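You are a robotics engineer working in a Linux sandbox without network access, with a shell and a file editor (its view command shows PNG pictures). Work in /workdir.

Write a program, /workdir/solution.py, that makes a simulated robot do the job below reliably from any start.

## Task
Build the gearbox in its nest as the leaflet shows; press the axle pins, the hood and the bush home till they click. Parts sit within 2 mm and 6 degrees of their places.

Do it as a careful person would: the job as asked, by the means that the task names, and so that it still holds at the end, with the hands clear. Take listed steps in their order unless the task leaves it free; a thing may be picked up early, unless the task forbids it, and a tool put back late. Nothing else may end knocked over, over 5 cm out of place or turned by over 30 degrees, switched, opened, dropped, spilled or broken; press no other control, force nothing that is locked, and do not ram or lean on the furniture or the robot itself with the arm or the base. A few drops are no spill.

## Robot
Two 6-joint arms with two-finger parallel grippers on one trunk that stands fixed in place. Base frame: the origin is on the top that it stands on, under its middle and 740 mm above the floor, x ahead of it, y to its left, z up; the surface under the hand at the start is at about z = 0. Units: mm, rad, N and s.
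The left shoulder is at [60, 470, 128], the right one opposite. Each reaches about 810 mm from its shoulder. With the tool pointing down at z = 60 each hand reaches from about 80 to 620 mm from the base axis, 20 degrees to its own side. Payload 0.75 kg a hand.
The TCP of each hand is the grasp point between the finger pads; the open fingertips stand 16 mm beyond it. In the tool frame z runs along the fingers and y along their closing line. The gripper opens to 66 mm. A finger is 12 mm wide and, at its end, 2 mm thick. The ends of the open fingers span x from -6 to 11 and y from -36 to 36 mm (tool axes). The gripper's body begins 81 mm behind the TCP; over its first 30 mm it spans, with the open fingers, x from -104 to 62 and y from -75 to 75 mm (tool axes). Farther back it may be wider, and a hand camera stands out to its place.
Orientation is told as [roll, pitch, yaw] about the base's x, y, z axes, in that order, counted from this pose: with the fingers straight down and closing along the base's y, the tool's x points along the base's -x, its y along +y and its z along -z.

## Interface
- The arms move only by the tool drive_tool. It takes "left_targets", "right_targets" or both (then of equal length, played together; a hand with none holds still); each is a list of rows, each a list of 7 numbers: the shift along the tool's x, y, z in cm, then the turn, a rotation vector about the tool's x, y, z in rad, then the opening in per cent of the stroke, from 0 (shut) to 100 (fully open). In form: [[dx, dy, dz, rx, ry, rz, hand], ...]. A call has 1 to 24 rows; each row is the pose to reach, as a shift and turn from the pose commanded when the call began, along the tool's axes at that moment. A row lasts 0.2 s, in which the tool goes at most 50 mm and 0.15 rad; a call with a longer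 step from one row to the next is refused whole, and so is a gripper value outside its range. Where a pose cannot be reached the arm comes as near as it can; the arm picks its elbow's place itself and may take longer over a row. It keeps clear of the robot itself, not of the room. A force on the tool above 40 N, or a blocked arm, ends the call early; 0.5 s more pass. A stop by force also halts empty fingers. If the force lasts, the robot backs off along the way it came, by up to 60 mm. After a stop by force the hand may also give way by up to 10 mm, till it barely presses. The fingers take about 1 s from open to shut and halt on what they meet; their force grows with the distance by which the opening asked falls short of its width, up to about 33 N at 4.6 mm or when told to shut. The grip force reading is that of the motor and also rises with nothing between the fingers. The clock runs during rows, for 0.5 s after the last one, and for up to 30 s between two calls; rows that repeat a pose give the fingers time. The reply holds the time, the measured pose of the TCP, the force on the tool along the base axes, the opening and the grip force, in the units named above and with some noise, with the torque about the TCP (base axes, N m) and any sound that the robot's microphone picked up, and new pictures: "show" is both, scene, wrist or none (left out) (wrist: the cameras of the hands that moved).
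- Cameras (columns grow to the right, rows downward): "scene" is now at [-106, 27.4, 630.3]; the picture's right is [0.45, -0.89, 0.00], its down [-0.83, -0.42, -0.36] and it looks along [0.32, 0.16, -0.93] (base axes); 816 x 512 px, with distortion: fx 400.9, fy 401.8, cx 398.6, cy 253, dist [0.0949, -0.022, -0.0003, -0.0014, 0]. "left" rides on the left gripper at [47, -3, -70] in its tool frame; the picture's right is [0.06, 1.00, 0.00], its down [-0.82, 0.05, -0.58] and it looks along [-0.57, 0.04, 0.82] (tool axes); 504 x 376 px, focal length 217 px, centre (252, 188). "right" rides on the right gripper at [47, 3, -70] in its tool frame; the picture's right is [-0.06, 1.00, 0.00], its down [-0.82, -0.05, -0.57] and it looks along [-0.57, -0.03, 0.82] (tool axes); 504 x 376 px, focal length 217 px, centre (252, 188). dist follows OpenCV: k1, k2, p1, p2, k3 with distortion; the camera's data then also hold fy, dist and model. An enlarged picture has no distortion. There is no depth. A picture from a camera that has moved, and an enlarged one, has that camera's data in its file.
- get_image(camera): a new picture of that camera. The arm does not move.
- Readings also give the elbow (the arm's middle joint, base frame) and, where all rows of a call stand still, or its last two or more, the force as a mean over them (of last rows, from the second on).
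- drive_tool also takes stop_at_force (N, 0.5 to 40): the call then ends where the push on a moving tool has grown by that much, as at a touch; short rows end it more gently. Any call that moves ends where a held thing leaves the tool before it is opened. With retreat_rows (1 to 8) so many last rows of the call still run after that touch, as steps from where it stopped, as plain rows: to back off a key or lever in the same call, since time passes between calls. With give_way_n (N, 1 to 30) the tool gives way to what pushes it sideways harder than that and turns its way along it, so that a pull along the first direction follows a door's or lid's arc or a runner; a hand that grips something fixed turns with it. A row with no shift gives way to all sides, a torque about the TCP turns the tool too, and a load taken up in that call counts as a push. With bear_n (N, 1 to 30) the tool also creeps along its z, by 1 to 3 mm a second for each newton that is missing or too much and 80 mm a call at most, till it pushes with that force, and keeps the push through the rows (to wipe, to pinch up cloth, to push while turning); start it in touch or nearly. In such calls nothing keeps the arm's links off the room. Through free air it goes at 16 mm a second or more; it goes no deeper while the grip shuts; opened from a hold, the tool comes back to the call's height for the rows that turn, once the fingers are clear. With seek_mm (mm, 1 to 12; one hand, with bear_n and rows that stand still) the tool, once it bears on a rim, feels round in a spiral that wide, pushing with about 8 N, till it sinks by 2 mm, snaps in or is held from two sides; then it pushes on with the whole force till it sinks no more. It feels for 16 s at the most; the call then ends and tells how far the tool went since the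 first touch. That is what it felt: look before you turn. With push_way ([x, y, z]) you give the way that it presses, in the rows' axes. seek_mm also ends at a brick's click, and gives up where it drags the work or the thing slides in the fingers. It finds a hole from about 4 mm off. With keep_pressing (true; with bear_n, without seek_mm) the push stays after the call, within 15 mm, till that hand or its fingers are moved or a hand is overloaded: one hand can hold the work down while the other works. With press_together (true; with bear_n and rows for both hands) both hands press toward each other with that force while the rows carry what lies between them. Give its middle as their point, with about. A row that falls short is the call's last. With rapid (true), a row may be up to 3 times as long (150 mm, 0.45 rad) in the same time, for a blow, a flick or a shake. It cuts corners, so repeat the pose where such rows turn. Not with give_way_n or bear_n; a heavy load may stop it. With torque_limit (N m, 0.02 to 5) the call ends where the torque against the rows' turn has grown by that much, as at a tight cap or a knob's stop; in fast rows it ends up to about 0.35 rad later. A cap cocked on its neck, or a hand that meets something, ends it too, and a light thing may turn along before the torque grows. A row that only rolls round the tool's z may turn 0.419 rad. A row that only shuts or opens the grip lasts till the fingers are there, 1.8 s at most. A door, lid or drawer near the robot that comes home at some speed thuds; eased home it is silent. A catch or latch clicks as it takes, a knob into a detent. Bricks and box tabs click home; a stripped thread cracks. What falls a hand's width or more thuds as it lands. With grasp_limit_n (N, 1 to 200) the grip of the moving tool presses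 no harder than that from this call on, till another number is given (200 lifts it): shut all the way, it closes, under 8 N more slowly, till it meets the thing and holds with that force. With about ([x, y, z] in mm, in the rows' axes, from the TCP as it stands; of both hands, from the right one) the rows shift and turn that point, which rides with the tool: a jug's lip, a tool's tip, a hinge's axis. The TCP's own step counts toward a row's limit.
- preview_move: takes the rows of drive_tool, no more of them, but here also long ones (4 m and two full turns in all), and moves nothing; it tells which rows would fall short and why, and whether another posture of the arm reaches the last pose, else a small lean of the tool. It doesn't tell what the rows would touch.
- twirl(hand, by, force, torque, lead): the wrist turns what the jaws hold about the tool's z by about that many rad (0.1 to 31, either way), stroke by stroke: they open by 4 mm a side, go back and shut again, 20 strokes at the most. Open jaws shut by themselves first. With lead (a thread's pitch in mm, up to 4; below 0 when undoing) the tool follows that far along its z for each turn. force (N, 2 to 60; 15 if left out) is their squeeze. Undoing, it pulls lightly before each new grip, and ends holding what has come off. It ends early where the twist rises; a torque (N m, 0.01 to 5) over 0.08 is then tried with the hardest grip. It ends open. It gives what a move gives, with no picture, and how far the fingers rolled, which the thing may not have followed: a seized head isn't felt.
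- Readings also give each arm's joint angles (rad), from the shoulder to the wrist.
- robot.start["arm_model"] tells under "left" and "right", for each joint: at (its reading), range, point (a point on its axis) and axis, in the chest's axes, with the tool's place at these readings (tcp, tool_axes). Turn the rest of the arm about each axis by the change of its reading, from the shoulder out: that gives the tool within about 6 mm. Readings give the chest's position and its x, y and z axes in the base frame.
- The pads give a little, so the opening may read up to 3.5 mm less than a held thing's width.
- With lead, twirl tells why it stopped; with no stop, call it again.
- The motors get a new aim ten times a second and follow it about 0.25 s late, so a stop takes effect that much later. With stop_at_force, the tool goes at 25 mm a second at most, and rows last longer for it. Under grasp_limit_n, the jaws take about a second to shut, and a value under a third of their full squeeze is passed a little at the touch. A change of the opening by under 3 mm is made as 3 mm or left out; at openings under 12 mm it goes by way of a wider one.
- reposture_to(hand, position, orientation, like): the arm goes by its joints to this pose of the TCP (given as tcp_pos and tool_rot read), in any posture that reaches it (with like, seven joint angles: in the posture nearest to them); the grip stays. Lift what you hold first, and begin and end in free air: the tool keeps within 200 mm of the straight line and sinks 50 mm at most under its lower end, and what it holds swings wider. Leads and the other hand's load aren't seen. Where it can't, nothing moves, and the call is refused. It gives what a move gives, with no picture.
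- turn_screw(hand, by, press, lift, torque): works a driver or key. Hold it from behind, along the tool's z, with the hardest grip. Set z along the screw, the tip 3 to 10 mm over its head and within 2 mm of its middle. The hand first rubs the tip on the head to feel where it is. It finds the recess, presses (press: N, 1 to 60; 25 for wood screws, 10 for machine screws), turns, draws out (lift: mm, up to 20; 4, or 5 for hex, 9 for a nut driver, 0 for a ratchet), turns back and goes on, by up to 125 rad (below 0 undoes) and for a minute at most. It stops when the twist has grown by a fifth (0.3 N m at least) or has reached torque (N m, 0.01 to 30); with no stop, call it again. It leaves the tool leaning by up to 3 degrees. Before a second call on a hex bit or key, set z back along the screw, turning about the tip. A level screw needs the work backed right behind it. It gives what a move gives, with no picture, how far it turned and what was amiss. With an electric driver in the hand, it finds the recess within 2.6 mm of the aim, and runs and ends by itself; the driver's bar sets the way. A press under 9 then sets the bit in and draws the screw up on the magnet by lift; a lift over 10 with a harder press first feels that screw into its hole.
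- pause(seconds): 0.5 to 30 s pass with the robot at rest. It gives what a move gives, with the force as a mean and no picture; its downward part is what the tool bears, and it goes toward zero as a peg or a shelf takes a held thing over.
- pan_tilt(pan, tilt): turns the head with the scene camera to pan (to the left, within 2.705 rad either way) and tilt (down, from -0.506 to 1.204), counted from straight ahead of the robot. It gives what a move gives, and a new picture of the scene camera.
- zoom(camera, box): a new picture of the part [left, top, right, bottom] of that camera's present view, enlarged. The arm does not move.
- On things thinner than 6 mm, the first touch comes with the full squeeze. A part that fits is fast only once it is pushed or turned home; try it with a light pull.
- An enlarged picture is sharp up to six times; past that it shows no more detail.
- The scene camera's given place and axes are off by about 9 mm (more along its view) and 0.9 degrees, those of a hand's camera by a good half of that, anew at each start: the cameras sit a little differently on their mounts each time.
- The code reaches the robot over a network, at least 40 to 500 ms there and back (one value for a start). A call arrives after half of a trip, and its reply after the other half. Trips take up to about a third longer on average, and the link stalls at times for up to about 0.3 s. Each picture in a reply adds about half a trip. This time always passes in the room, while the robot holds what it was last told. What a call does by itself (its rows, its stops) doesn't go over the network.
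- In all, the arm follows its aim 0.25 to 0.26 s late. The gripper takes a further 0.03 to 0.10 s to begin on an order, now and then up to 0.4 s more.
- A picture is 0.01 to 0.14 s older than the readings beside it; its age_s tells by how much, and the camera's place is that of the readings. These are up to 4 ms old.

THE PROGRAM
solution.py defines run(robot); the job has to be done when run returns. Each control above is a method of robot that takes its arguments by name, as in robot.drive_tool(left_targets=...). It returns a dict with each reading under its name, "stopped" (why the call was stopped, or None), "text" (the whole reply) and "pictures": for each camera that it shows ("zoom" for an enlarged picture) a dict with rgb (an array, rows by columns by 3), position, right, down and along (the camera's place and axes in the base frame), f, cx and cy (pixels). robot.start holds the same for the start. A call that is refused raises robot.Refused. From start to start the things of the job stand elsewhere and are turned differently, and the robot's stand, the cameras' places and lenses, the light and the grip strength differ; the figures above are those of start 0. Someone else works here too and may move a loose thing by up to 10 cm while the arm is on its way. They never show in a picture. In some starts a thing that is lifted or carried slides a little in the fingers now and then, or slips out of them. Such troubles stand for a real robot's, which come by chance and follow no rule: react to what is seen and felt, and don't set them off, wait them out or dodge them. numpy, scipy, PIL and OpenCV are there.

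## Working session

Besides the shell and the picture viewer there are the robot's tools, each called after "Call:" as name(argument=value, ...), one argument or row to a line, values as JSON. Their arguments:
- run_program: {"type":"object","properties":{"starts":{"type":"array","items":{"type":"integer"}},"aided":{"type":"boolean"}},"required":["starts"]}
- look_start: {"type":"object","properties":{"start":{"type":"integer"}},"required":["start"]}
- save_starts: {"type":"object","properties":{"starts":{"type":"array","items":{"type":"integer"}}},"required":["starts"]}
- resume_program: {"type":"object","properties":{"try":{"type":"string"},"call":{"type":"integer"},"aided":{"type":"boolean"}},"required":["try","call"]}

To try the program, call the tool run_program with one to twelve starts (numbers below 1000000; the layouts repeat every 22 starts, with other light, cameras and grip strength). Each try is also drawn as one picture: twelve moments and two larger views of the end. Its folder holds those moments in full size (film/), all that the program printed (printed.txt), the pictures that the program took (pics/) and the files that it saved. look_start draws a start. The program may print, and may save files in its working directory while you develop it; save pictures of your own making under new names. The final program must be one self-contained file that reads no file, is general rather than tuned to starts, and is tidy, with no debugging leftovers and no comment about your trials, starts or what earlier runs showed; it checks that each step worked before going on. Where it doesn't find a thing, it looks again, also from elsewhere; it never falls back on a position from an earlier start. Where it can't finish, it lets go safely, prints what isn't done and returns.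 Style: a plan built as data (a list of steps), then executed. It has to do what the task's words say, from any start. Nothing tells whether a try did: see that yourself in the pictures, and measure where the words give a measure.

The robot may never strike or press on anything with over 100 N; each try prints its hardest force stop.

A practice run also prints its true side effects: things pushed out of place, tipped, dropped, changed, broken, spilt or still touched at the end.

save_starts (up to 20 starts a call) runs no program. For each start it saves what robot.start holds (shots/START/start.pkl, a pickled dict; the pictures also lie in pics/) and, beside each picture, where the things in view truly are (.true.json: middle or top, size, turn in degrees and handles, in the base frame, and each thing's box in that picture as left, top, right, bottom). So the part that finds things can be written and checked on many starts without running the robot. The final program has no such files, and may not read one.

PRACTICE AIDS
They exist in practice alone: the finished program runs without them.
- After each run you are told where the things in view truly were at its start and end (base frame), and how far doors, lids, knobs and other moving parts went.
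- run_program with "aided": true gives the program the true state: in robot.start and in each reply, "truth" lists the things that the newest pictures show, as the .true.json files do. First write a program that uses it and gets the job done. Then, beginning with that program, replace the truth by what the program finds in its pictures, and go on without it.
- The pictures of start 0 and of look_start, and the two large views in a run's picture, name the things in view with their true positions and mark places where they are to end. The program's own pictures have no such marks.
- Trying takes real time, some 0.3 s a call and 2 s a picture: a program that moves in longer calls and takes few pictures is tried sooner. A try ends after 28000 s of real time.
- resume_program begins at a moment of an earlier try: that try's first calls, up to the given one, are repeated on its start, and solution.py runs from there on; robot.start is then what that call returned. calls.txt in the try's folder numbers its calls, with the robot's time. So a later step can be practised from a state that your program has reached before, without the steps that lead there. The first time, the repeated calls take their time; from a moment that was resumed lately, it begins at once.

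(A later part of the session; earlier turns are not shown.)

```bash
cd /workdir && ls && wc -l src/*.py exp/*.py && cat build && cat r && cat src/a_geom.py
```

```text
__pycache__
build
dev.py
exp
mont.py
pics
r
runs
shots
solution.py
src
start0
v
  248 src/a_geom.py
  166 src/b_fit.py
  124 src/c_models.py
  229 src/d_arm.py
   74 src/e_hand.py
   34 src/f_parts.py
   35 exp/armerr.py
   48 exp/base.py
    1 exp/cal3.py
   41 exp/devlog.py
   18 exp/e1.py
   20 exp/e10.py
   28 exp/e2.py
   27 exp/e3.py
   23 exp/e4.py
   12 exp/e5.py
   63 exp/e6.py
   73 exp/e7.py
   27 exp/e8.py
  131 exp/e9.py
   22 exp/fing.py
   30 exp/fing2.py
   22 exp/fing3.py
   45 exp/housing.py
   48 exp/housing3.py
   24 exp/kin.py
   26 exp/look.py
   20 exp/look2.py
   40 exp/nest.py
   99 exp/parts.py
   19 exp/plot.py
    9 exp/t.py
 1826 total
#!/bin/bash
cd /workdir; cat src/*.py "$@" > solution.py; python3 -m py_compile solution.py
#!/bin/bash
cd /workdir; PYTHONPATH=/workdir:/workdir/exp:$PYTHONPATH exec python3 "$@"
import math

import cv2
import numpy as np
from scipy.optimize import least_squares
from scipy.spatial.transform import Rotation

# ---------------------------------------------------------------- rigid poses

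UP = np.array([0.0, 0.0, 1.0])
TOOL_DOWN = np.diag([-1.0, 1.0, -1.0])


def turn(vector):
    return cv2.Rodrigues(np.asarray(vector, float).reshape(3, 1))[0]


def turn_of(matrix):
    return Rotation.from_matrix(matrix).as_rotvec()


def pose(place=(0, 0, 0), rot=None):
    out = np.eye(4)
    out[:3, 3] = place
    if rot is not None:
        out[:3, :3] = rot
    return out


def flat_pose(x, y, z, yaw=0.0):
    return pose((x, y, z), turn((0, 0, yaw)))


def inv(t):
    return pose(-t[:3, :3].T @ t[:3, 3], t[:3, :3].T)


def carry(t, points):
    return np.asarray(points, float) @ t[:3, :3].T + t[:3, 3]


def nudged(t, step):
    """The pose shifted by step[:3] and turned about its own origin by step[3:], both in the outer axes."""
    return pose(t[:3, 3] + step[:3], turn(step[3:]) @ t[:3, :3])


def gap(a, b):
    """The step that nudges b onto a."""
    return np.r_[a[:3, 3] - b[:3, 3], turn_of(a[:3, :3] @ b[:3, :3].T)]


def yaw_of(t):
    return math.atan2(t[1, 0], t[0, 0])


def tilt_of(t):
    return math.acos(min(1.0, max(-1.0, t[2, 2])))


def wrap(angle):
    return (angle + math.pi) % (2 * math.pi) - math.pi


def norm(v):
    return float(np.linalg.norm(v))


def unit(v):
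    return v / np.maximum(np.linalg.norm(v, axis=-1, keepdims=True), 1e-12)


def spread(*sigmas):
    """Information matrix of independent errors."""
    return np.diag(1.0 / np.square(np.array(sigmas, float)))


# ---------------------------------------------------------------- shapes


def circle(r, x=0.0, y=0.0, sides=24, phase=0.0):
    a = phase + np.arange(sides) * 2 * math.pi / sides
    return np.c_[x + r * np.cos(a), y + r * np.sin(a)]


def oblong(length, width, r=0.0, x=0.0, y=0.0, steps=4):
    corners = [(1, 1), (-1, 1), (-1, -1), (1, -1)]
    if r == 0:
        return np.array([(x + i * length / 2, y + j * width / 2) for i, j in corners])
    out = []
    for k, (i, j) in enumerate(corners):
        for a in (k + np.linspace(0, 1, steps + 1)) * math.pi / 2:
            out.append((x + i * (length / 2 - r) + r * math.cos(a), y + j * (width / 2 - r) + r * math.sin(a)))
    return np.array(out)


class Shape:
    """Four-sided faces that hide things, and the edges between them that a picture can show."""

    def __init__(self):
        self.quads, self.colours, self.rows = [], [], []

    def loft(self, levels, colour, place=None, ends=(True, True), mute=(), soft=(), edges=True, crease=0.6):
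        """A skin over outlines [(outline, z), ...] that run up the outside, over the top and down any inside.

        Levels in mute give no edge, and those in soft only where they form the silhouette.
        """
        rings = [np.c_[o, np.full(len(o), z)] if z is not None else np.asarray(o, float) for o, z in levels]
        first = int(ends[0])
        if ends[0]:
            rings.insert(0, np.tile(rings[0].mean(0), (len(rings[0]), 1)))
        if ends[1]:
            rings.append(np.tile(rings[-1].mean(0), (len(rings[0]), 1)))
        rings = np.array(rings if place is None else [carry(place, r) for r in rings])
        ahead = np.roll(rings, -1, 1)
        quads = np.stack([rings[:-1], ahead[:-1], ahead[1:], rings[1:]], 2)
        normals = unit(np.cross(quads[:, :, 2] - quads[:, :, 0], quads[:, :, 3] - quads[:, :, 1]))
        self.quads.append(quads.reshape(-1, 4, 3))
        self.colours += [colour] * (quads.shape[0] * quads.shape[1])
        if not edges:
            return self
        for k in range(first, first + len(levels)):
            if k - first not in mute:
                below, above = normals[max(k - 1, 0)], normals[min(k, len(normals) - 1)]
                self._edges(rings[k], ahead[k], below, above, np.full(len(below), k - first not in soft))
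        for k in range(first, first + len(levels) - 1):
            before = np.roll(normals[k], 1, 0)
            self._edges(rings[k], rings[k + 1], before, normals[k], (before * normals[k]).sum(1) < crease)
        return self

    def lathe(self, profile, colour, x=0.0, y=0.0, sides=24, **more):
        return self.loft([(circle(r, x, y, sides), z) for r, z in profile], colour, **more)

    def block(self, xs, ys, zs, colour, **more):
        outline = oblong(xs[1] - xs[0], ys[1] - ys[0], 0, sum(xs) / 2, sum(ys) / 2)
        return self.loft([(outline, zs[0]), (outline, zs[1])], colour, **more)

    def decal(self, outline, z, colour):
        return self.loft([(outline, z + 0.02)], colour, ends=(False, True))

    def add(self, other, place):
        self.quads.append(carry(place, other.quads))
        self.colours += list(other.colours)
        rot = place[:3, :3].T
        self._edges(carry(place, other.a), carry(place, other.b), other.n1 @ rot, other.n2 @ rot, other.sharp)
        return self

    def _edges(self, a, b, n1, n2, sharp):
        self.rows.append(np.c_[a, b, n1, n2, sharp])

    def done(self):
        self.quads = np.concatenate(self.quads)
        self.colours = np.array(self.colours, float)
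        rows = np.concatenate(self.rows) if self.rows else np.zeros((0, 13))
        self.a, self.b, self.n1, self.n2, self.sharp = rows[:, :3], rows[:, 3:6], rows[:, 6:9], rows[:, 9:12], rows[:, 12] > 0
        self.normals = unit(np.cross(self.quads[:, 2] - self.quads[:, 0], self.quads[:, 3] - self.quads[:, 1]))
        corners = self.quads.reshape(-1, 3)
        self.low, self.high = corners.min(0), corners.max(0)
        self.middle = (self.low + self.high) / 2
        self.radius = float(np.linalg.norm(corners - self.middle, axis=1).max())
        return self

    def hits(self, eye, points):
        """For rays from eye to points: the share of the way at which the first face is met, and that face."""
        height = ((self.quads[:, 0] - eye) * self.normals).sum(1)
        front = np.flatnonzero(height < -1e-6)
        share, face = np.full(len(points), np.inf), np.full(len(points), -1)
        rays = points - eye
        to_middle = self.middle - eye
        along = unit(rays) @ to_middle
        near = np.flatnonzero(to_middle @ to_middle - along ** 2 < self.radius ** 2)
        if len(front) == 0 or len(near) == 0:
            return share, face
        q = self.quads[front] - eye
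        walls = np.cross(np.roll(q, -1, 1), q).astype(np.float32)
        rays32 = rays[near].astype(np.float32)
        inside = rays32 @ walls[:, 0].T >= 0
        for k in (1, 2, 3):
            inside &= rays32 @ walls[:, k].T >= 0
        i, j = np.nonzero(inside)
        t = height[front[j]] / np.minimum((rays[near[i]] * self.normals[front[j]]).sum(1), -1e-9)
        order = np.argsort(-t)
        share[near[i[order]]] = t[order]
        face[near[i[order]]] = front[j[order]]
        return share, face

    def hides(self, eye, points, slack=0.25):
        share = self.hits(eye, points)[0]
        return share < 1 - slack / np.linalg.norm(points - eye, axis=1)


# ---------------------------------------------------------------- pictures


class View:
    """A pinhole picture; frame is the camera's pose (x right, y down, z along)."""

    def __init__(self, picture):
        self.rgb = np.ascontiguousarray(picture["rgb"])
        self.f, self.cx, self.cy = float(picture["f"]), float(picture["cx"]), float(picture["cy"])
        self.height, self.width = self.rgb.shape[:2]
        self.lens = None
        if picture.get("dist") is not None and np.any(picture["dist"]):
            matrix = np.array([[self.f, 0, self.cx - 0.5], [0, picture.get("fy", self.f), self.cy - 0.5], [0, 0, 1]])
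            plain = np.array([[self.f, 0, self.cx - 0.5], [0, self.f, self.cy - 0.5], [0, 0, 1]])
            self.lens = (matrix, np.array(picture["dist"], float))
            self.rgb = cv2.undistort(self.rgb, *self.lens, None, plain)
        axes = np.array([picture["right"], picture["down"], picture["along"]], float).T
        self.read = pose(picture["position"], Rotation.from_matrix(axes).as_matrix())
        self.frame = self.read
        self.covers = []
        self.memo = {}

    def project(self, points):
        """Pixels (array indices) and depths of points."""
        c = carry(inv(self.frame), points)
        z = np.maximum(c[..., 2], 1e-3)
        return np.stack([self.cx - 0.5 + self.f * c[..., 0] / z, self.cy - 0.5 + self.f * c[..., 1] / z], -1), c[..., 2]

    def rays(self, pixels):
        pixels = np.asarray(pixels, float)
        x, y = (pixels[..., 0] + 0.5 - self.cx) / self.f, (pixels[..., 1] + 0.5 - self.cy) / self.f
        return np.stack([x, y, np.ones_like(x)], -1) @ self.frame[:3, :3].T

    def on_level(self, pixels, z):
        rays = self.rays(pixels)
        return self.frame[:3, 3] + rays * ((z - self.frame[2, 3]) / rays[..., 2:])

    def inside(self, pixels, margin=2):
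        u, v = pixels[..., 0], pixels[..., 1]
        return (u > margin) & (v > margin) & (u < self.width - 1 - margin) & (v < self.height - 1 - margin)

    def sample(self, pixels, blur=0):
        if blur not in self.memo:
            image = self.rgb.astype(np.float32)
            self.memo[blur] = cv2.GaussianBlur(image, (0, 0), blur) if blur else image
        grid = np.asarray(pixels, np.float32).reshape(len(pixels), -1, 2)
        out = cv2.remap(self.memo[blur], grid, None, cv2.INTER_LINEAR, borderMode=cv2.BORDER_REPLICATE)
        return out.reshape(pixels.shape[:-1] + (3,))

    def clear(self, points, others=()):
        """Which points lie in the picture with nothing known in front of them."""
        pixels, depth = self.project(points)
        ok = (depth > 5) & self.inside(pixels)
        for shape, where in list(self.covers) + list(others):
            if ok.any():
                back = inv(where)
                ok[ok] = ~shape.hides(carry(back, self.frame[:3, 3]), carry(back, points[ok]))
        return ok
```

```bash
cd /workdir && cat src/b_fit.py src/c_models.py
```

```text
# ---------------------------------------------------------------- fitting shapes to pictures


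def edge_points(shape, where, view, pitch=5.0, others=(), most=500):
    """Points along the shape's edges that the view should show: (edge, share along it)."""
    eye = carry(inv(where), view.frame[:3, 3])
    sight = unit(eye - (shape.a + shape.b) / 2)
    f1, f2 = (sight * shape.n1).sum(1) > 0.02, (sight * shape.n2).sum(1) > 0.02
    edges = np.flatnonzero((f1 ^ f2) | (shape.sharp & f1 & f2))
    (pa, da), (pb, db) = view.project(carry(where, shape.a[edges])), view.project(carry(where, shape.b[edges]))
    size = np.array([view.width, view.height])
    shown = (np.minimum(da, db) > 5) & (np.maximum(pa, pb) > 0).all(1) & (np.minimum(pa, pb) < size).all(1)
    edges, lengths = edges[shown], np.minimum(np.linalg.norm(pa - pb, axis=1)[shown], 3000.0)
    if len(edges) == 0:
        return edges, np.zeros(0)
    ends = np.cumsum(lengths)
    marks = np.arange(pitch / 2, ends[-1], pitch)
    k = np.searchsorted(ends, marks)
    edge, share = edges[k], 1 - (ends[k] - marks) / lengths[k]
    points = shape.a[edge] + share[:, None] * (shape.b[edge] - shape.a[edge])
    keep = np.flatnonzero(view.inside(view.project(carry(where, points))[0]))
    keep = keep[np.linspace(0, len(keep) - 1, min(len(keep), 2 * most)).astype(int)]
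    keep = keep[view.clear(carry(where, points[keep]), [(shape, where)] + list(others))]
    keep = keep[np.linspace(0, len(keep) - 1, min(len(keep), most)).astype(int)]
    return edge[keep], share[keep]


class Probe:
    """Brightness and colour steps found across the expected edges of a shape in one view."""

    def __init__(self, shape, where, view, reach, others=(), pitch=4.0, most=500):
        self.view = view
        self.edge, self.share = edge_points(shape, where, view, pitch, others, most)
        self.count = len(self.edge)
        if self.count == 0:
            return
        run = shape.b[self.edge] - shape.a[self.edge]
        self.points = shape.a[self.edge] + self.share[:, None] * run
        self.pixels = view.project(carry(where, self.points))[0]
        along = unit(view.project(carry(where, self.points + 0.05 * unit(run)))[0] - self.pixels)
        self.across = np.c_[-along[:, 1], along[:, 0]]
        step = max(1.0, reach / 16)
        offsets = np.arange(-int(reach / step) - 4, int(reach / step) + 5) * step
        side = np.arange(-2, 3) * (1.5 if view.f > 600 else 1.0) * step
        grid = (self.pixels[:, None, None] + offsets[None, :, None, None] * self.across[:, None, None]
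                + side[None, None, :, None] * along[:, None, None])
        profile = view.sample(grid, 0 if step < 1.5 else round(step * 0.6, 1)).mean(2)
        slope = (profile[:, 3:-1] - profile[:, 1:-3]) * 0.3 + (profile[:, 4:] - profile[:, :-4]) * 0.1
        slope = np.sqrt(np.square(slope).mean(2))
        level = cv2.blur(profile.mean(2), (5, 1))[:, 2:-2]
        left, mid, right = slope[:, :-2], slope[:, 1:-1], slope[:, 2:]
        floor = 0.5 + 0.012 * level[:, 1:-1] + 1.5 * np.percentile(slope, 25)
        weight = np.where((mid > left) & (mid >= right), 1 / (1 + (floor / np.maximum(mid, 1e-6)) ** 3), 0)
        offset = offsets[3:-3] + step * 0.5 * (left - right) / np.minimum(left - 2 * mid + right, -1e-6)
        best = np.argsort(-weight, 1)[:, :8]
        self.weight, self.offset = np.take_along_axis(weight, best, 1), np.take_along_axis(offset, best, 1)
        self.offset[self.weight == 0] = 1e3

    def match(self, where, sigma):
        """Weights, misses in pixels and their derivatives by a nudge of the pose."""
        view = self.view
        points = carry(where, self.points)
        pixels, depth = view.project(points)
        miss = self.offset - ((pixels - self.pixels) * self.across).sum(1)[:, None]
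        like = self.weight * np.exp(-0.5 * np.square(miss / sigma))
        total = like.sum(1)
        mean = (like * miss).sum(1) / np.maximum(total, 1e-9)
        centred = (pixels + 0.5 - [view.cx, view.cy]) / view.f
        by_point = np.c_[self.across, -(self.across * centred).sum(1)] * (view.f / np.maximum(depth, 5))[:, None]
        by_point = by_point @ view.frame[:3, :3].T
        return total / (total + 0.15), mean, np.c_[by_point, np.cross(points - where[:3, 3], by_point)], like.max(1)


class Fit:
    def __init__(self, where, score=0.0, count=0, info=None):
        self.pose, self.score, self.count = where, score, count
        self.info = np.zeros((6, 6)) if info is None else info


def refine(shape, start, views, prior, reach=3.0, others=(), anchor=None, most=500):
    """The pose near start that best lays the shape's edges on the views; reach is how far off they may be, in mm."""
    where, anchor = start, start if anchor is None else anchor
    scales = [v.f / max(norm(carry(start, shape.middle) - v.frame[:3, 3]), 40.0) for v in views]
    finest = [1.0 if v.f > 600 else 0.7 for v in views]
    width, fit = reach / 2, Fit(start)
    while True:
        last = all(width * s <= 1.3 * f for s, f in zip(scales, finest))
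        probes = [Probe(shape, where, v, max(3 * width * s, 4), others, most=most) for v, s in zip(views, scales)]
        if sum(p.count for p in probes) < 8:
            return Fit(where)
        for shrink in (1.0, 1.0, 0.8, 0.8, 0.6, 0.6, 0.5):
            info, push, score = np.zeros((6, 6)), np.zeros(6), 0.0
            for probe, scale, fine in zip(probes, scales, finest):
                if probe.count:
                    sigma = max(width * scale * shrink, fine)
                    weight, miss, jac, best = probe.match(where, sigma)
                    weight = weight / sigma ** 2 / max(2.0, probe.count / 60)
                    info += jac.T @ (jac * weight[:, None])
                    push += jac.T @ (weight * miss)
                    score += best.sum()
            where = nudged(where, np.linalg.solve(info + prior, push + prior @ gap(anchor, where)))
        count = sum(p.count for p in probes)
        fit = Fit(where, score / count, count, info)
        if last:
            return fit
        width *= 0.42


def edge_maps(view, slack):
    """For eight directions, how near each pixel is to an edge of that direction; with the maps' scale."""
    key = ("edges", round(slack))
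    if key not in view.memo:
        scale = min(1.0, 3.0 / max(key[1], 1))
        image = cv2.resize(view.rgb.astype(np.float32), None, fx=max(scale, 0.5), fy=max(scale, 0.5), interpolation=cv2.INTER_AREA)
        image = cv2.GaussianBlur(image, (0, 0), 0.9)
        gx, gy = cv2.Sobel(image, cv2.CV_32F, 1, 0, scale=0.125), cv2.Sobel(image, cv2.CV_32F, 0, 1, scale=0.125)
        xx, yy, xy = (gx * gx).mean(2), (gy * gy).mean(2), (gx * gy).mean(2)
        size, angle = np.sqrt(xx + yy), 0.5 * np.arctan2(2 * xy, xx - yy)
        floor = 0.6 + 0.025 * image.mean(2) + 2 * np.percentile(size, 25)
        strength = size ** 2 / (size ** 2 + floor ** 2)
        wide = max(1, round(key[1] * max(scale, 0.5)))
        kernel = cv2.getStructuringElement(cv2.MORPH_ELLIPSE, (2 * wide - 1, 2 * wide - 1))
        maps = [cv2.dilate(strength * np.cos(angle - k * math.pi / 8) ** 16, kernel) for k in range(8)]
        maps = np.array([cv2.GaussianBlur(m, (0, 0), 0.6 * wide) for m in maps])
        maps -= 0.5 * maps.mean(0)
        view.memo[key] = (np.pad(maps, ((0, 0), (1, 1), (1, 1))), max(scale, 0.5))
    return view.memo[key]


def sweep(shape, starts, shifts, view, slack, keep=3):
    """The best few of all the poses in starts, each moved by each of the shifts; slack in pixels."""
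    maps, scale = edge_maps(view, slack)
    found = []
    for start in starts:
        edge, share = edge_points(shape, start, view, most=160)
        if len(edge) < 8:
            continue
        run = (shape.b[edge] - shape.a[edge]) @ start[:3, :3].T
        points = carry(start, shape.a[edge]) + share[:, None] * run
        along = view.project(points + 0.05 * unit(run))[0] - view.project(points)[0]
        way = np.round(np.arctan2(along[:, 0], -along[:, 1]) * 8 / math.pi).astype(int) % 8
        pixels = (view.project(points[None] + shifts[:, None])[0] + 0.5) * scale + 1
        u = np.clip(pixels[..., 0], 0, maps.shape[2] - 1).astype(int)
        v = np.clip(pixels[..., 1], 0, maps.shape[1] - 1).astype(int)
        score = maps[way, v, u].mean(1)
        for _ in range(keep):
            k = int(np.argmax(score))
            found.append((float(score[k]), nudged(start, np.r_[shifts[k], 0, 0, 0])))
            score[np.abs(pixels[:, ::20] - pixels[k, ::20]).max((1, 2)) < 2.5 * slack * scale] = -1
    found.sort(key=lambda item: -item[0])
    return [where for _, where in found[:keep]]


def lattice(axes, reaches, steps):
    """Shifts along the given axes, out to each reach in the given steps."""
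    ticks = [np.arange(-round(r / s), round(r / s) + 1) * s for r, s in zip(reaches, steps)]
    return np.stack(np.meshgrid(*ticks), -1).reshape(-1, len(ticks)) @ np.asarray(axes, float)


def sight_axes(view, point):
    """Two axes across the line of sight to a point, and one along it."""
    along = unit(point - view.frame[:3, 3])
    right = unit(np.cross(view.frame[:3, 1], along))
    return np.array([right, np.cross(along, right), along])


# ---------------------------------------------------------------- the things of the job

BLACK, GREY, WHITE, BLUE = (35, 35, 38), (150, 150, 155), (225, 225, 218), (45, 90, 165)
YELLOW, RED, BRASS, GREEN = (215, 185, 45), (170, 35, 35), (135, 90, 25), (15, 75, 35)
NAVY, STEEL = (25, 65, 125), (105, 115, 115)

# Places in the housing: x from the motor's end to the output, z from its underside.
FLOOR = 2.5
AXLES = [(-15.15, 8.0, 6.55), (2.2, -1.95, 11.3), (20.8, 8.05, 15.95)]
OUTPUT = (43.05, -1.05, 20.5)
POCKET = (-43.9, -8.95)
STUDS = [(-33.15, 14.6, 7.5), (-55.2, 14.6, 7.5)]
NEST_FLOOR, RIM, HOOD_HEIGHT = 8.0, 9.7, 20.3


def finger_shape(opening, length=35.0):
    """Both fingers in the grip frame: the tool's axes, with the origin midway between the fingertips."""
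    shape = Shape()
    inner = opening / 2 - 0.1
    tip = np.array([(5, inner + 1.6, 0), (-5, inner + 1.6, 0), (-5, inner, 0), (5, inner, 0)])
    root = tip + length * np.array([(0.19, 0.46, -1), (-0.343, 0.46, -1), (-0.343, 0.095, -1), (0.19, 0.104, -1)])
    for side in (1, -1):
        shape.loft([((o * [1, side, 1])[::side], None) for o in (root, tip)], BLACK, mute=(0,), crease=0.9)
    return shape.done()


def wall(shape, corners, section, colour):
    """A wall along corners (x, y, outward x, outward y) with a section of (outward, z) points."""
    levels = [(np.array([(x + d * nx, y + d * ny, z) for d, z in section]), None) for x, y, nx, ny in corners]
    shape.loft(levels, colour, crease=0.9, mute=range(1, len(corners) - 1))


def nest_shape():
    shape = Shape()
    plate = oblong(183.4, 92.8, 5, 0, -5)
    shape.loft([(plate, 0), (plate, NEST_FLOOR)], GREY)
    section = [(0, NEST_FLOOR), (0, 12), (1.9, 13.9), (6.1, 13.9), (8, 12), (8, NEST_FLOOR)]
    for s in (1, -1):
        corners = [(14, -29.4, 0, -1), (66.4, -29.4, 1, -1), (66.4, 29.4, 1, 1), (14, 29.4, 0, 1)]
        wall(shape, s * np.array(corners), section, BLUE)
    return shape.decal(oblong(70, 10, 0, 0, -44.4), NEST_FLOOR + 0.2, YELLOW).done()


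def housing_shape():
    shape = Shape()
    rim = [(0, 0), (0, RIM), (2.85, RIM), (2.85, 11.5), (4.5, 11.5), (4.5, FLOOR)]
    shape.loft([(oblong(132 - 2 * d, 57.8 - 2 * d, max(5 - d, 0.8), steps=3), z) for d, z in rim], BLACK, mute=(2, 3, 4))
    x, y, z = OUTPUT
    shape.lathe([(5.85, FLOOR), (5.85, z - 0.25)], BLACK, x, y, ends=(False, True))
    shape.lathe([(3.03, z - 0.25), (3.03, 26.5), (1.82, 28.9)], STEEL, x, y, ends=(False, True), soft=(1,))
    for x, y, z in AXLES:
        boss = [(4.03, FLOOR), (4.03, z - 1.35), (2.87, z), (2.3, z - 1.35), (2.3, FLOOR)]
        shape.lathe(boss, BLACK, x, y, ends=(False, True), mute=(4,))
    for x, y, z in STUDS:
        shape.lathe([(2.8, FLOOR), (2.8, z), (1.3, z), (1.3, 12.45)], BLACK, x, y, ends=(False, True), sides=16)
    corners = [(13.7, -5, 1, 0), (13.7, -10.5, 1, -1), (-13.7, -10.5, -1, -1), (-13.7, 10.5, -1, 1), (13.7, 10.5, 1, 1), (13.7, 5, 1, 0)]
    wall(shape, np.array(corners) + [*POCKET, 0, 0], [(1.4, FLOOR), (1.4, 8.25), (0, 7.6), (0, FLOOR)], BLACK)
    half = [(-0.15, -1), (-0.55, 0.5), (-0.55, -1), (-1, -1), (-1, 1), (-0.32, 1)]
    letter = np.array(half[::-1] + [(-u, v) for u, v in half] + [(0, -0.35)])
    return shape.decal(letter * [4.5, 4.4] + [-44.4, -8.7], FLOOR, WHITE).done()


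def pin_shape():
    return Shape().lathe([(1.15, 0), (2, 1.45), (2, 22.55), (1.15, 24)], STEEL, sides=16, soft=(1, 2)).done()


def rack_shape():
    shape = Shape()
    outline = oblong(94.3, 20.1, 2.2, steps=2)
    shape.loft([(outline, 0), (outline, 7.8)], WHITE)
    for x in (-35, 0, 35):
        shape.decal(circle(2.26, x, 0, 16), 7.8, BLACK)
    return shape.done()


def wheel(teeth, colour):
    a = (np.arange(teeth)[:, None] + np.array([-0.31, -0.13, 0.13, 0.31])) * 2 * math.pi / teeth
    r = teeth / 2 + np.array([-1.17, 1, 1, -1.17])
    outline = np.c_[(r * np.cos(a)).ravel(), (r * np.sin(a)).ravel()]
    return Shape().loft([(outline, 0), (outline, 3.8)], colour, crease=-1)


def gear_shape(teeth, colour):
    return wheel(teeth, colour).lathe([(6.6, 3.8), (6.6, 9.8)], colour, edges=False, sides=12).decal(circle(2.24), 9.8, BLACK).done()


def output_gear_shape():
    shape = wheel(36, BRASS).lathe([(7, 3.8), (7, 19), (6.1, 19.9)], BRASS, ends=(False, True))
    return shape.decal(circle(3), 19.9, BLACK).done()


def motor_shape():
    """The origin is under the middle of the can with its cap, and x runs along the worm."""
    shape = Shape()
    shape.loft([(oblong(22 - 2 * d, 20 - 2 * d, 2.2 - d, 2, steps=2), z) for d, z in ((0, 0), (0, 13.1), (2, 15.2))], GREY)
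    shape.loft([(oblong(3.9 - 2 * d, 19.9 - 2 * d, 0, -10.9), z) for d, z in ((0, 0), (0, 13.7), (1.44, 15.1))], NAVY)
    shaft = pose((0, 0, 6.9), np.array([[0, 0, 1], [1, 0, 0], [0, 1, 0.0]]))
    shape.lathe([(0.9, 13), (0.9, 21.4)], STEEL, place=shaft, sides=10, ends=(False, False), mute=(0, 1))
    shape.lathe([(2.9, 21.4), (2.9, 29.4)], BRASS, place=shaft, sides=14)
    return shape.decal(oblong(15, 9, 0, 2.05), 15.45, WHITE).done()


def driver_shape():
    shape = Shape()
    board, plug = oblong(30, 16, 1, steps=2), oblong(12.1, 12.1, 0.7, steps=1)
    shape.loft([(board, 0), (board, 1.4)], GREEN).loft([(plug, 1.4), (plug, 12.6)], WHITE, ends=(False, True))
    for x in (-11.05, 11.05):
        shape.decal(circle(2, x, 0, 12), 1.4, GREEN)
    return shape.decal(oblong(8.9, 3.9), 12.7, BLACK).done()


def hood_shape():
    shape = Shape()
    sides = ((0, 0), (0, HOOD_HEIGHT - 1), (0.7, HOOD_HEIGHT - 0.3))
    shape.loft([(oblong(132 - 2 * d, 58 - 2 * d, 4.8 - d, steps=3), z) for d, z in sides], GREY, soft=(2,))
    shape.decal(oblong(54.3, 26.1, 0, -18), HOOD_HEIGHT + 0.3, WHITE)
    return shape.decal(circle(9.18, *OUTPUT[:2]), HOOD_HEIGHT - 0.3, BLACK).done()


def bush_shape():
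    profile = [(9, 0), (9, 2.5), (12.5, 2.5), (12.5, 10.2), (11.7, 11), (8.1, 11), (7.3, 10.2), (7.3, 1.7)]
    return Shape().lathe(profile, BLUE, ends=(False, False), mute=(0, 1), soft=(4, 5)).done()
```

```bash
cd /workdir && cat src/d_arm.py src/e_hand.py src/f_parts.py
```

```text
# ---------------------------------------------------------------- the arms

STROKE = 66.0
TCP_TO_TIP = pose((2.5, 0, 16))
JOINTS = [0, 1, 3, 4, 5, 6]
JOINT_SETS = [np.flatnonzero([(n >> j) & 1 for j in range(6)]) for n in range(1, 64)]
PLAY = np.array([3.4, 22.0, 9.0, 2.4, 4.2, 2.2]) * 1e-3
SAG = np.array([0.0, -7.0, 0.0, 8.0, 0.0, -4.0]) * 1e-3
JITTER = np.array([1.0, 2.0, 4.0, 2.2, 3.0, 3.0]) * 1e-3
STIFFNESS = np.array([90.0, 150.0, 200.0, 130.0, 60.0, 20.0]) * 1e3


class Setback(Exception):
    """A step did not work out; it may be tried again."""


class Chain:
    """Kinematics of one arm, from the joint angles to the grip frame."""

    def __init__(self, model, chest):
        self.rest = np.array(model["at"])[JOINTS]
        self.range = np.array(model["range"])[JOINTS]
        self.points = np.array(model["point"])[JOINTS] + chest
        self.axes = unit(np.array(model["axis"])[JOINTS])
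        tool = Rotation.from_matrix(np.array(model["tool_axes"]).T).as_matrix()
        self.end = pose(np.array(model["tcp"]) + chest, tool) @ TCP_TO_TIP

    def forward(self, q):
        rot, shift = np.eye(3), np.zeros(3)
        axes, points = np.zeros((6, 3)), np.zeros((6, 3))
        for j in range(6):
            axes[j], points[j] = rot @ self.axes[j], rot @ self.points[j] + shift
            rot = rot @ turn(self.axes[j] * (q[j] - self.rest[j]))
            shift = points[j] - rot @ self.points[j]
        end = pose(shift, rot) @ self.end
        return end, np.vstack([np.cross(axes, end[:3, 3] - points).T, axes.T])

    def solve(self, target, q):
        """Joint angles near q for a pose, or None."""
        scale = np.array([1, 1, 1, 200, 200, 200.0])
        for _ in range(25):
            end, jac = self.forward(q)
            miss = gap(target, end) * scale
            if np.abs(miss).max() < 0.005:
                return q
            jac = jac * scale[:, None]
            step = np.linalg.solve(jac.T @ jac + np.eye(6) * 4, jac.T @ miss)
            q = q + step * min(1.0, 0.4 / np.abs(step).max())
        return None


class Arm:
    """One arm, steered in joint space against the play that friction gives each joint."""

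    def __init__(self, robot, side):
        self.robot, self.side = robot, side
        self.chain = Chain(robot.start["arm_model"][side], np.array(robot.start["chest position"]))
        self.offsets = np.zeros(6)
        self.jaws = 100.0
        self.clicks = 0
        self.take(robot.start)
        self.aim = self.q.copy()
        self.play = PLAY.copy()
        self.doubt = np.tile(np.diag([0.01 ** 2, 0.002 ** 2]), (6, 1, 1))

    def take(self, reply):
        self.reply = reply
        tool = Rotation.from_euler("xyz", reply[self.side + "_tool_rot"]).as_matrix() @ TOOL_DOWN
        self.q = np.array(reply[self.side + "_joint angles"])[JOINTS]
        self.sense(pose(reply[self.side + "_tcp_pos"], tool) @ TCP_TO_TIP)
        self.opening = float(reply[self.side + "_opening"])
        self.force = np.array(reply[self.side + "_wrist_force"], float)
        self.clicks += any(sound in str(reply.get("heard")) for sound in ("snap", "click"))

    def sense(self, read):
        self.read = read
        solved = self.chain.solve(read, self.q)
        self.q = self.q if solved is None else solved

    @property
    def grip(self):
        """Where the grip frame truly is, as far as the calibration tells."""
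        return self.chain.forward(self.q + self.offsets)[0]

    def angles_along(self, poses, q=None):
        """Readings that put the grip at each pose in turn."""
        q, out = (self.q if q is None else q) + self.offsets, []
        for target in poses:
            q = self.chain.solve(target, q)
            if q is None or np.any(q - self.offsets < self.chain.range[:, 0]) or np.any(q - self.offsets > self.chain.range[:, 1]):
                raise Setback("the %s hand cannot reach there" % self.side)
            out.append(q - self.offsets)
        return out

    def rows_for(self, aims):
        back = inv(self.chain.forward(self.aim)[0] @ inv(TCP_TO_TIP))
        tools = [back @ self.chain.forward(q)[0] @ inv(TCP_TO_TIP) for q in aims]
        return {self.side + "_targets": [[float(v) for v in np.r_[t[:3, 3] / 10, turn_of(t[:3, :3]), self.jaws]] for t in tools]}

    def send(self, aims, **options):
        """Plays joint aims as rows; returns whether all of them ran."""
        fine, last = [], self.aim
        for aim in aims:
            step = gap(self.chain.forward(aim)[0], self.chain.forward(last)[0])
            parts = int(max(norm(step[:3]) / 44, norm(step[3:]) / 0.14)) + 1
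            fine += [last + (aim - last) * k / parts for k in range(1, parts + 1)]
            last = aim
        for first in range(0, len(fine), 24):
            batch = fine[first:first + 24]
            reply = self.robot.drive_tool(**self.rows_for(batch), **options)
            self.take(reply)
            self.doubt[:, 0, 0] += np.square(0.01 * np.abs(batch[-1] - self.aim).max() + 0.0004)
            self.aim = batch[-1]
            if reply["stopped"] or "out of reach" in reply["text"]:
                self.aim = self.q + SAG
                self.doubt[:] = np.diag([0.012 ** 2, 0.002 ** 2])
                return False
        return True

    def leading(self, path):
        """Aims that lead the joints along a path of readings, each ahead of it by the joint's play."""
        aims, side, mark = [], np.zeros(6), self.q.copy()
        for q in path:
            moved = np.abs(q - mark) > 0.0003
            side = np.where(moved, np.sign(q - mark), side)
            mark = np.where(moved, q, mark)
            aims.append(q + SAG + self.play * side)
        return aims, side

    def follow(self, path, free=True, **options):
        """Runs along a path and comes to rest; a move through free air also teaches the joints' sag and play."""
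        aims, side = self.leading(path)
        before = self.q
        if not self.send(aims + aims[-1:] + [path[-1] + SAG], **options):
            return False
        for j in range(6 if free else 0):
            way = side[j] or np.sign(self.q[j] - before[j]) * (abs(self.q[j] - before[j]) > 0.005)
            if way:
                seen = np.array([1.0, way])
                gain = self.doubt[j] @ seen / (seen @ self.doubt[j] @ seen + JITTER[j] ** 2)
                surprise = np.clip(path[-1][j] - self.q[j] + self.play[j] * (side[j] - way), -0.03, 0.03)
                self.aim[j] -= gain[0] * surprise
                self.play[j] = np.clip(self.play[j] + gain[1] * surprise, 0.4 * PLAY[j], 2.0 * PLAY[j])
                self.doubt[j] -= np.outer(gain, seen @ self.doubt[j])
                self.doubt[j] += np.diag([0.0003 ** 2, 0.0001 ** 2])
        return True

    def path_to(self, target, pace=30.0):
        start = self.grip
        step = gap(target, start)
        parts = int(max(norm(step[:3]) / pace, norm(step[3:]) / 0.12)) + 1
        return self.angles_along([nudged(start, step * k / parts) for k in range(1, parts + 1)])

    def line(self, target, pace=30.0, **options):
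        """A straight move of the grip; pace in mm a row."""
        return self.follow(self.path_to(target, pace), **options)

    def levers(self, point):
        """How a point that rides with the grip moves with each joint."""
        end, jac = self.chain.forward(self.q + self.offsets)
        jac[:3] += np.cross(jac[3:].T, end[:3, :3] @ point).T
        return jac

    def miss(self, target, point, above=0.0):
        """The step onto the shoulder's arc through a pose, so high above that pose; with its change by joint."""
        jac, shear = self.levers(point), np.eye(6)
        shear[:2, 2] = -jac[:2, 1] / jac[2, 1]
        return shear @ gap(target @ pose(point), self.grip @ pose(point)) + above * np.eye(6)[2], shear @ jac

    def trim(self, miss, jac, within):
        """One correction by as few joints as will do."""
        scale = 1 / np.array(within)[[0, 0, 1, 2, 2, 3]]
        miss, jac = miss * scale, jac * scale[:, None]
        jolt = np.square(jac * JITTER).sum(0)
        best, least = None, np.inf
        for joints in JOINT_SETS:
            step = np.linalg.lstsq(jac[:, joints], miss, rcond=None)[0]
            cost = np.square(miss - jac[:, joints] @ step).sum() + 0.5 * jolt[joints].sum()
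            if cost < least:
                best, least = (joints, step), cost
        q = self.q.copy()
        q[best[0]] += 0.85 * best[1]
        return self.follow([q])

    def settle(self, target, within, point=np.zeros(3), above=0.0, tries=6):
        """Trims till a point that rides with the grip is within (across, upward, tilt, yaw) of its place."""
        for left in range(tries, -1, -1):
            miss, jac = self.miss(target, point, above)
            note("      settle", miss * DEG)  #dev
            if all(np.array([norm(miss[:2]), abs(miss[2]), norm(miss[3:5]), abs(miss[5])]) < within):
                return True
            if not left or not self.trim(miss, jac, within):
                return False

    def sink(self, depth):
        """Goes down by the shoulder alone, which strays least; what is in the way is only touched lightly."""
        step = -depth / self.levers(np.zeros(3))[2, 1] * np.eye(6)[1]
        rows = int(abs(depth) / 2.5) + 1
        aims = self.leading([self.q + step * k / rows for k in range(1, rows + 1)])[0]
        return self.send(aims + aims[-1:])

    def wiggle(self, radius):
        """Circles sideways about the present aim, by the base and the wrist's pitch."""
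        jac, aims = self.levers(np.zeros(3)), []
        swing = radius / np.linalg.norm(jac[:2, [0, 4]], axis=0) + PLAY[[0, 4]]
        for a in np.arange(12) * math.pi / 6:
            aims.append(self.aim.copy())
            aims[-1][[0, 4]] += swing * [math.sin(a), math.sin(3 * a)]
        return self.send(aims + [self.aim])

    def press(self, target, force, rows=4, hold=2, pace=2.0, **options):
        """Goes to a pose and adds the joint deflections that push along the tool with a force; leaves the push on."""
        path = self.path_to(target, pace)
        end, jac = self.chain.forward(path[-1] + self.offsets)
        bend = jac[:3].T @ (force * end[:3, 2]) / STIFFNESS
        aims, side = self.leading(path)
        side = np.where(np.abs(bend) > self.play / 2, np.sign(bend), side)
        last = path[-1] + SAG + self.play * side + bend
        aims += [aims[-1] + (last - aims[-1]) * k / rows for k in range(1, rows + 1)]
        return self.send(aims + aims[-1:] * hold, **options)

    def relax(self):
        return self.send([self.q + SAG])

    def set_jaws(self, opening, **options):
        self.jaws = float(np.clip(100 * opening / STROKE, 0, 100))
        self.send([self.aim], **options)


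# ---------------------------------------------------------------- hands with their cameras

OFFSET_SPREAD = np.array([0.03, 0.02, 0.02, 0.06, 0.04, 0.04])


def downward(place, yaw):
    """The grip's pose with the fingers straight down and its camera looking along yaw."""
    return pose(place, turn((0, 0, yaw)) @ TOOL_DOWN)


def raised(t, height):
    return pose(t[:3, 3] + height * UP, t[:3, :3])


def in_axes(t, *sigmas):
    """Information of errors that are independent along and about the axes of a pose."""
    rot = np.kron(np.eye(2), t[:3, :3])
    return rot @ spread(*sigmas) @ rot.T


def best_of(fits):
    return max(fits, key=lambda fit: fit.score, default=Fit(np.eye(4)))


class Hand(Arm):
    def __init__(self, robot, side):
        super().__init__(robot, side)
        self.load = None
        self.sightings = []
        view = View(robot.start["pictures"][side])
        self.nominal = self.mount = inv(self.read) @ view.read
        view.frame = self.mount
        fingers, home = finger_shape(self.opening), np.eye(4)
        guesses = sweep(fingers, [home], lattice(np.eye(3), (19.5, 19.5, 19.5), (1.5, 1.5, 1.5)), view, 3)
        fit = best_of(refine(fingers, g, [view], spread(9, 9, 9, 0.01, 0.01, 0.01), anchor=home) for g in guesses)
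        self.mount = inv(fit.pose) @ self.mount
        self.whole = view

    def look(self, point=None, span=None):
        """A picture from the hand: all of it, or enlarged to show span mm round a point."""
        if point is None:
            view = View(self.robot.get_image(camera=self.side)["pictures"][self.side])
        else:
            whole = self.whole
            whole.frame = self.grip @ self.mount
            pixel, depth = whole.project(point)
            size = np.array([whole.width, whole.height])
            box = np.round(size * np.clip(span * whole.f / depth / whole.height, 1 / 6, 1))
            corner = np.round(np.clip(pixel - box / 2, 0, size - box))
            view = View(self.robot.zoom(camera=self.side, box=[int(v) for v in np.r_[corner, corner + box]])["pictures"]["zoom"])
        self.sense(view.read @ inv(self.nominal))
        view.grip, view.q = self.grip, self.q
        view.frame = view.grip @ self.mount
        view.covers = [(finger_shape(self.opening + 0.6, 70), view.grip)]
        return view


def calibrate(hands, nest):
    """Fits each arm's joint offsets, and the nest's pose, to all sightings of the nest."""

    def misses(x):
        where = flat_pose(*x[12:])
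        out = [x[:12] / np.tile(OFFSET_SPREAD, 2), gap(where, nest)[[0, 1, 2, 5]] / [12, 12, 1.5, 0.05]]
        for hand, offsets in zip(hands, (x[:6], x[6:12])):
            for q, seen in hand.sightings:
                out.append(gap(hand.chain.forward(q + offsets)[0] @ seen, where) / [0.5, 0.5, 0.5, 0.008, 0.008, 0.004])
        return np.concatenate(out)

    start = np.r_[hands[0].offsets, hands[1].offsets, nest[:3, 3], yaw_of(nest)]
    x = least_squares(misses, start, loss="soft_l1", f_scale=2.0, x_scale="jac").x
    hands[0].offsets, hands[1].offsets = x[:6], x[6:12]
    return flat_pose(*x[12:])


# ---------------------------------------------------------------- the parts and their seats


class Part:
    """A part, how it is held and where it goes; poses of seats are in the housing's frame.

    hold is the height of the fingertips on the part and width the opening that it gives. symmetry is how many
    turns of the part look alike (0 for a plain round one), and entry how high above its seat it can first touch.
    """

    def __init__(self, name, shape, seat, hold, width, symmetry, entry, click=False):
        self.name, self.shape, self.seat, self.hold, self.width = name, shape, pose(seat), hold, width
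        self.symmetry, self.entry, self.click = symmetry, entry, click
        self.round = symmetry not in (1, 2)
        self.pose = None
        self.seated = False


def make_parts():
    parts = [
        Part("housing", housing_shape(), (0, 0, 0), 2.5, 57.8, 1, 5.9),
        Part("motor", motor_shape(), (*POCKET, FLOOR), 7.5, 20.0, 1, 5.6),
        Part("driver board", driver_shape(), np.mean(STUDS, 0), 5.0, 12.1, 2, 5.1),
        Part("output gear", output_gear_shape(), OUTPUT, 9.0, 14.0, 36, 8.4),
        Part("hood", hood_shape(), (0, 0, RIM), 8.0, 58.0, 1, 14.8, click=True),
        Part("bush", bush_shape(), (*OUTPUT[:2], RIM + HOOD_HEIGHT - 2.5), 4.5, 25.0, 0, 13.1, click=True),
    ]
    gears = [("white gear", 26, WHITE), ("yellow gear", 28, YELLOW), ("red gear", 30, RED)]
    for k, ((x, y, z), (name, teeth, colour)) in enumerate(zip(AXLES, gears)):
        parts.append(Part("pin %d" % (k + 1), pin_shape(), (x, y, FLOOR), 15.5, 4.0, 0, z - FLOOR, click=True))
        parts.append(Part(name, gear_shape(teeth, colour), (x, y, z), 4.8, 13.0, teeth, FLOOR + 24 - z))
    return {part.name: part for part in parts}
```

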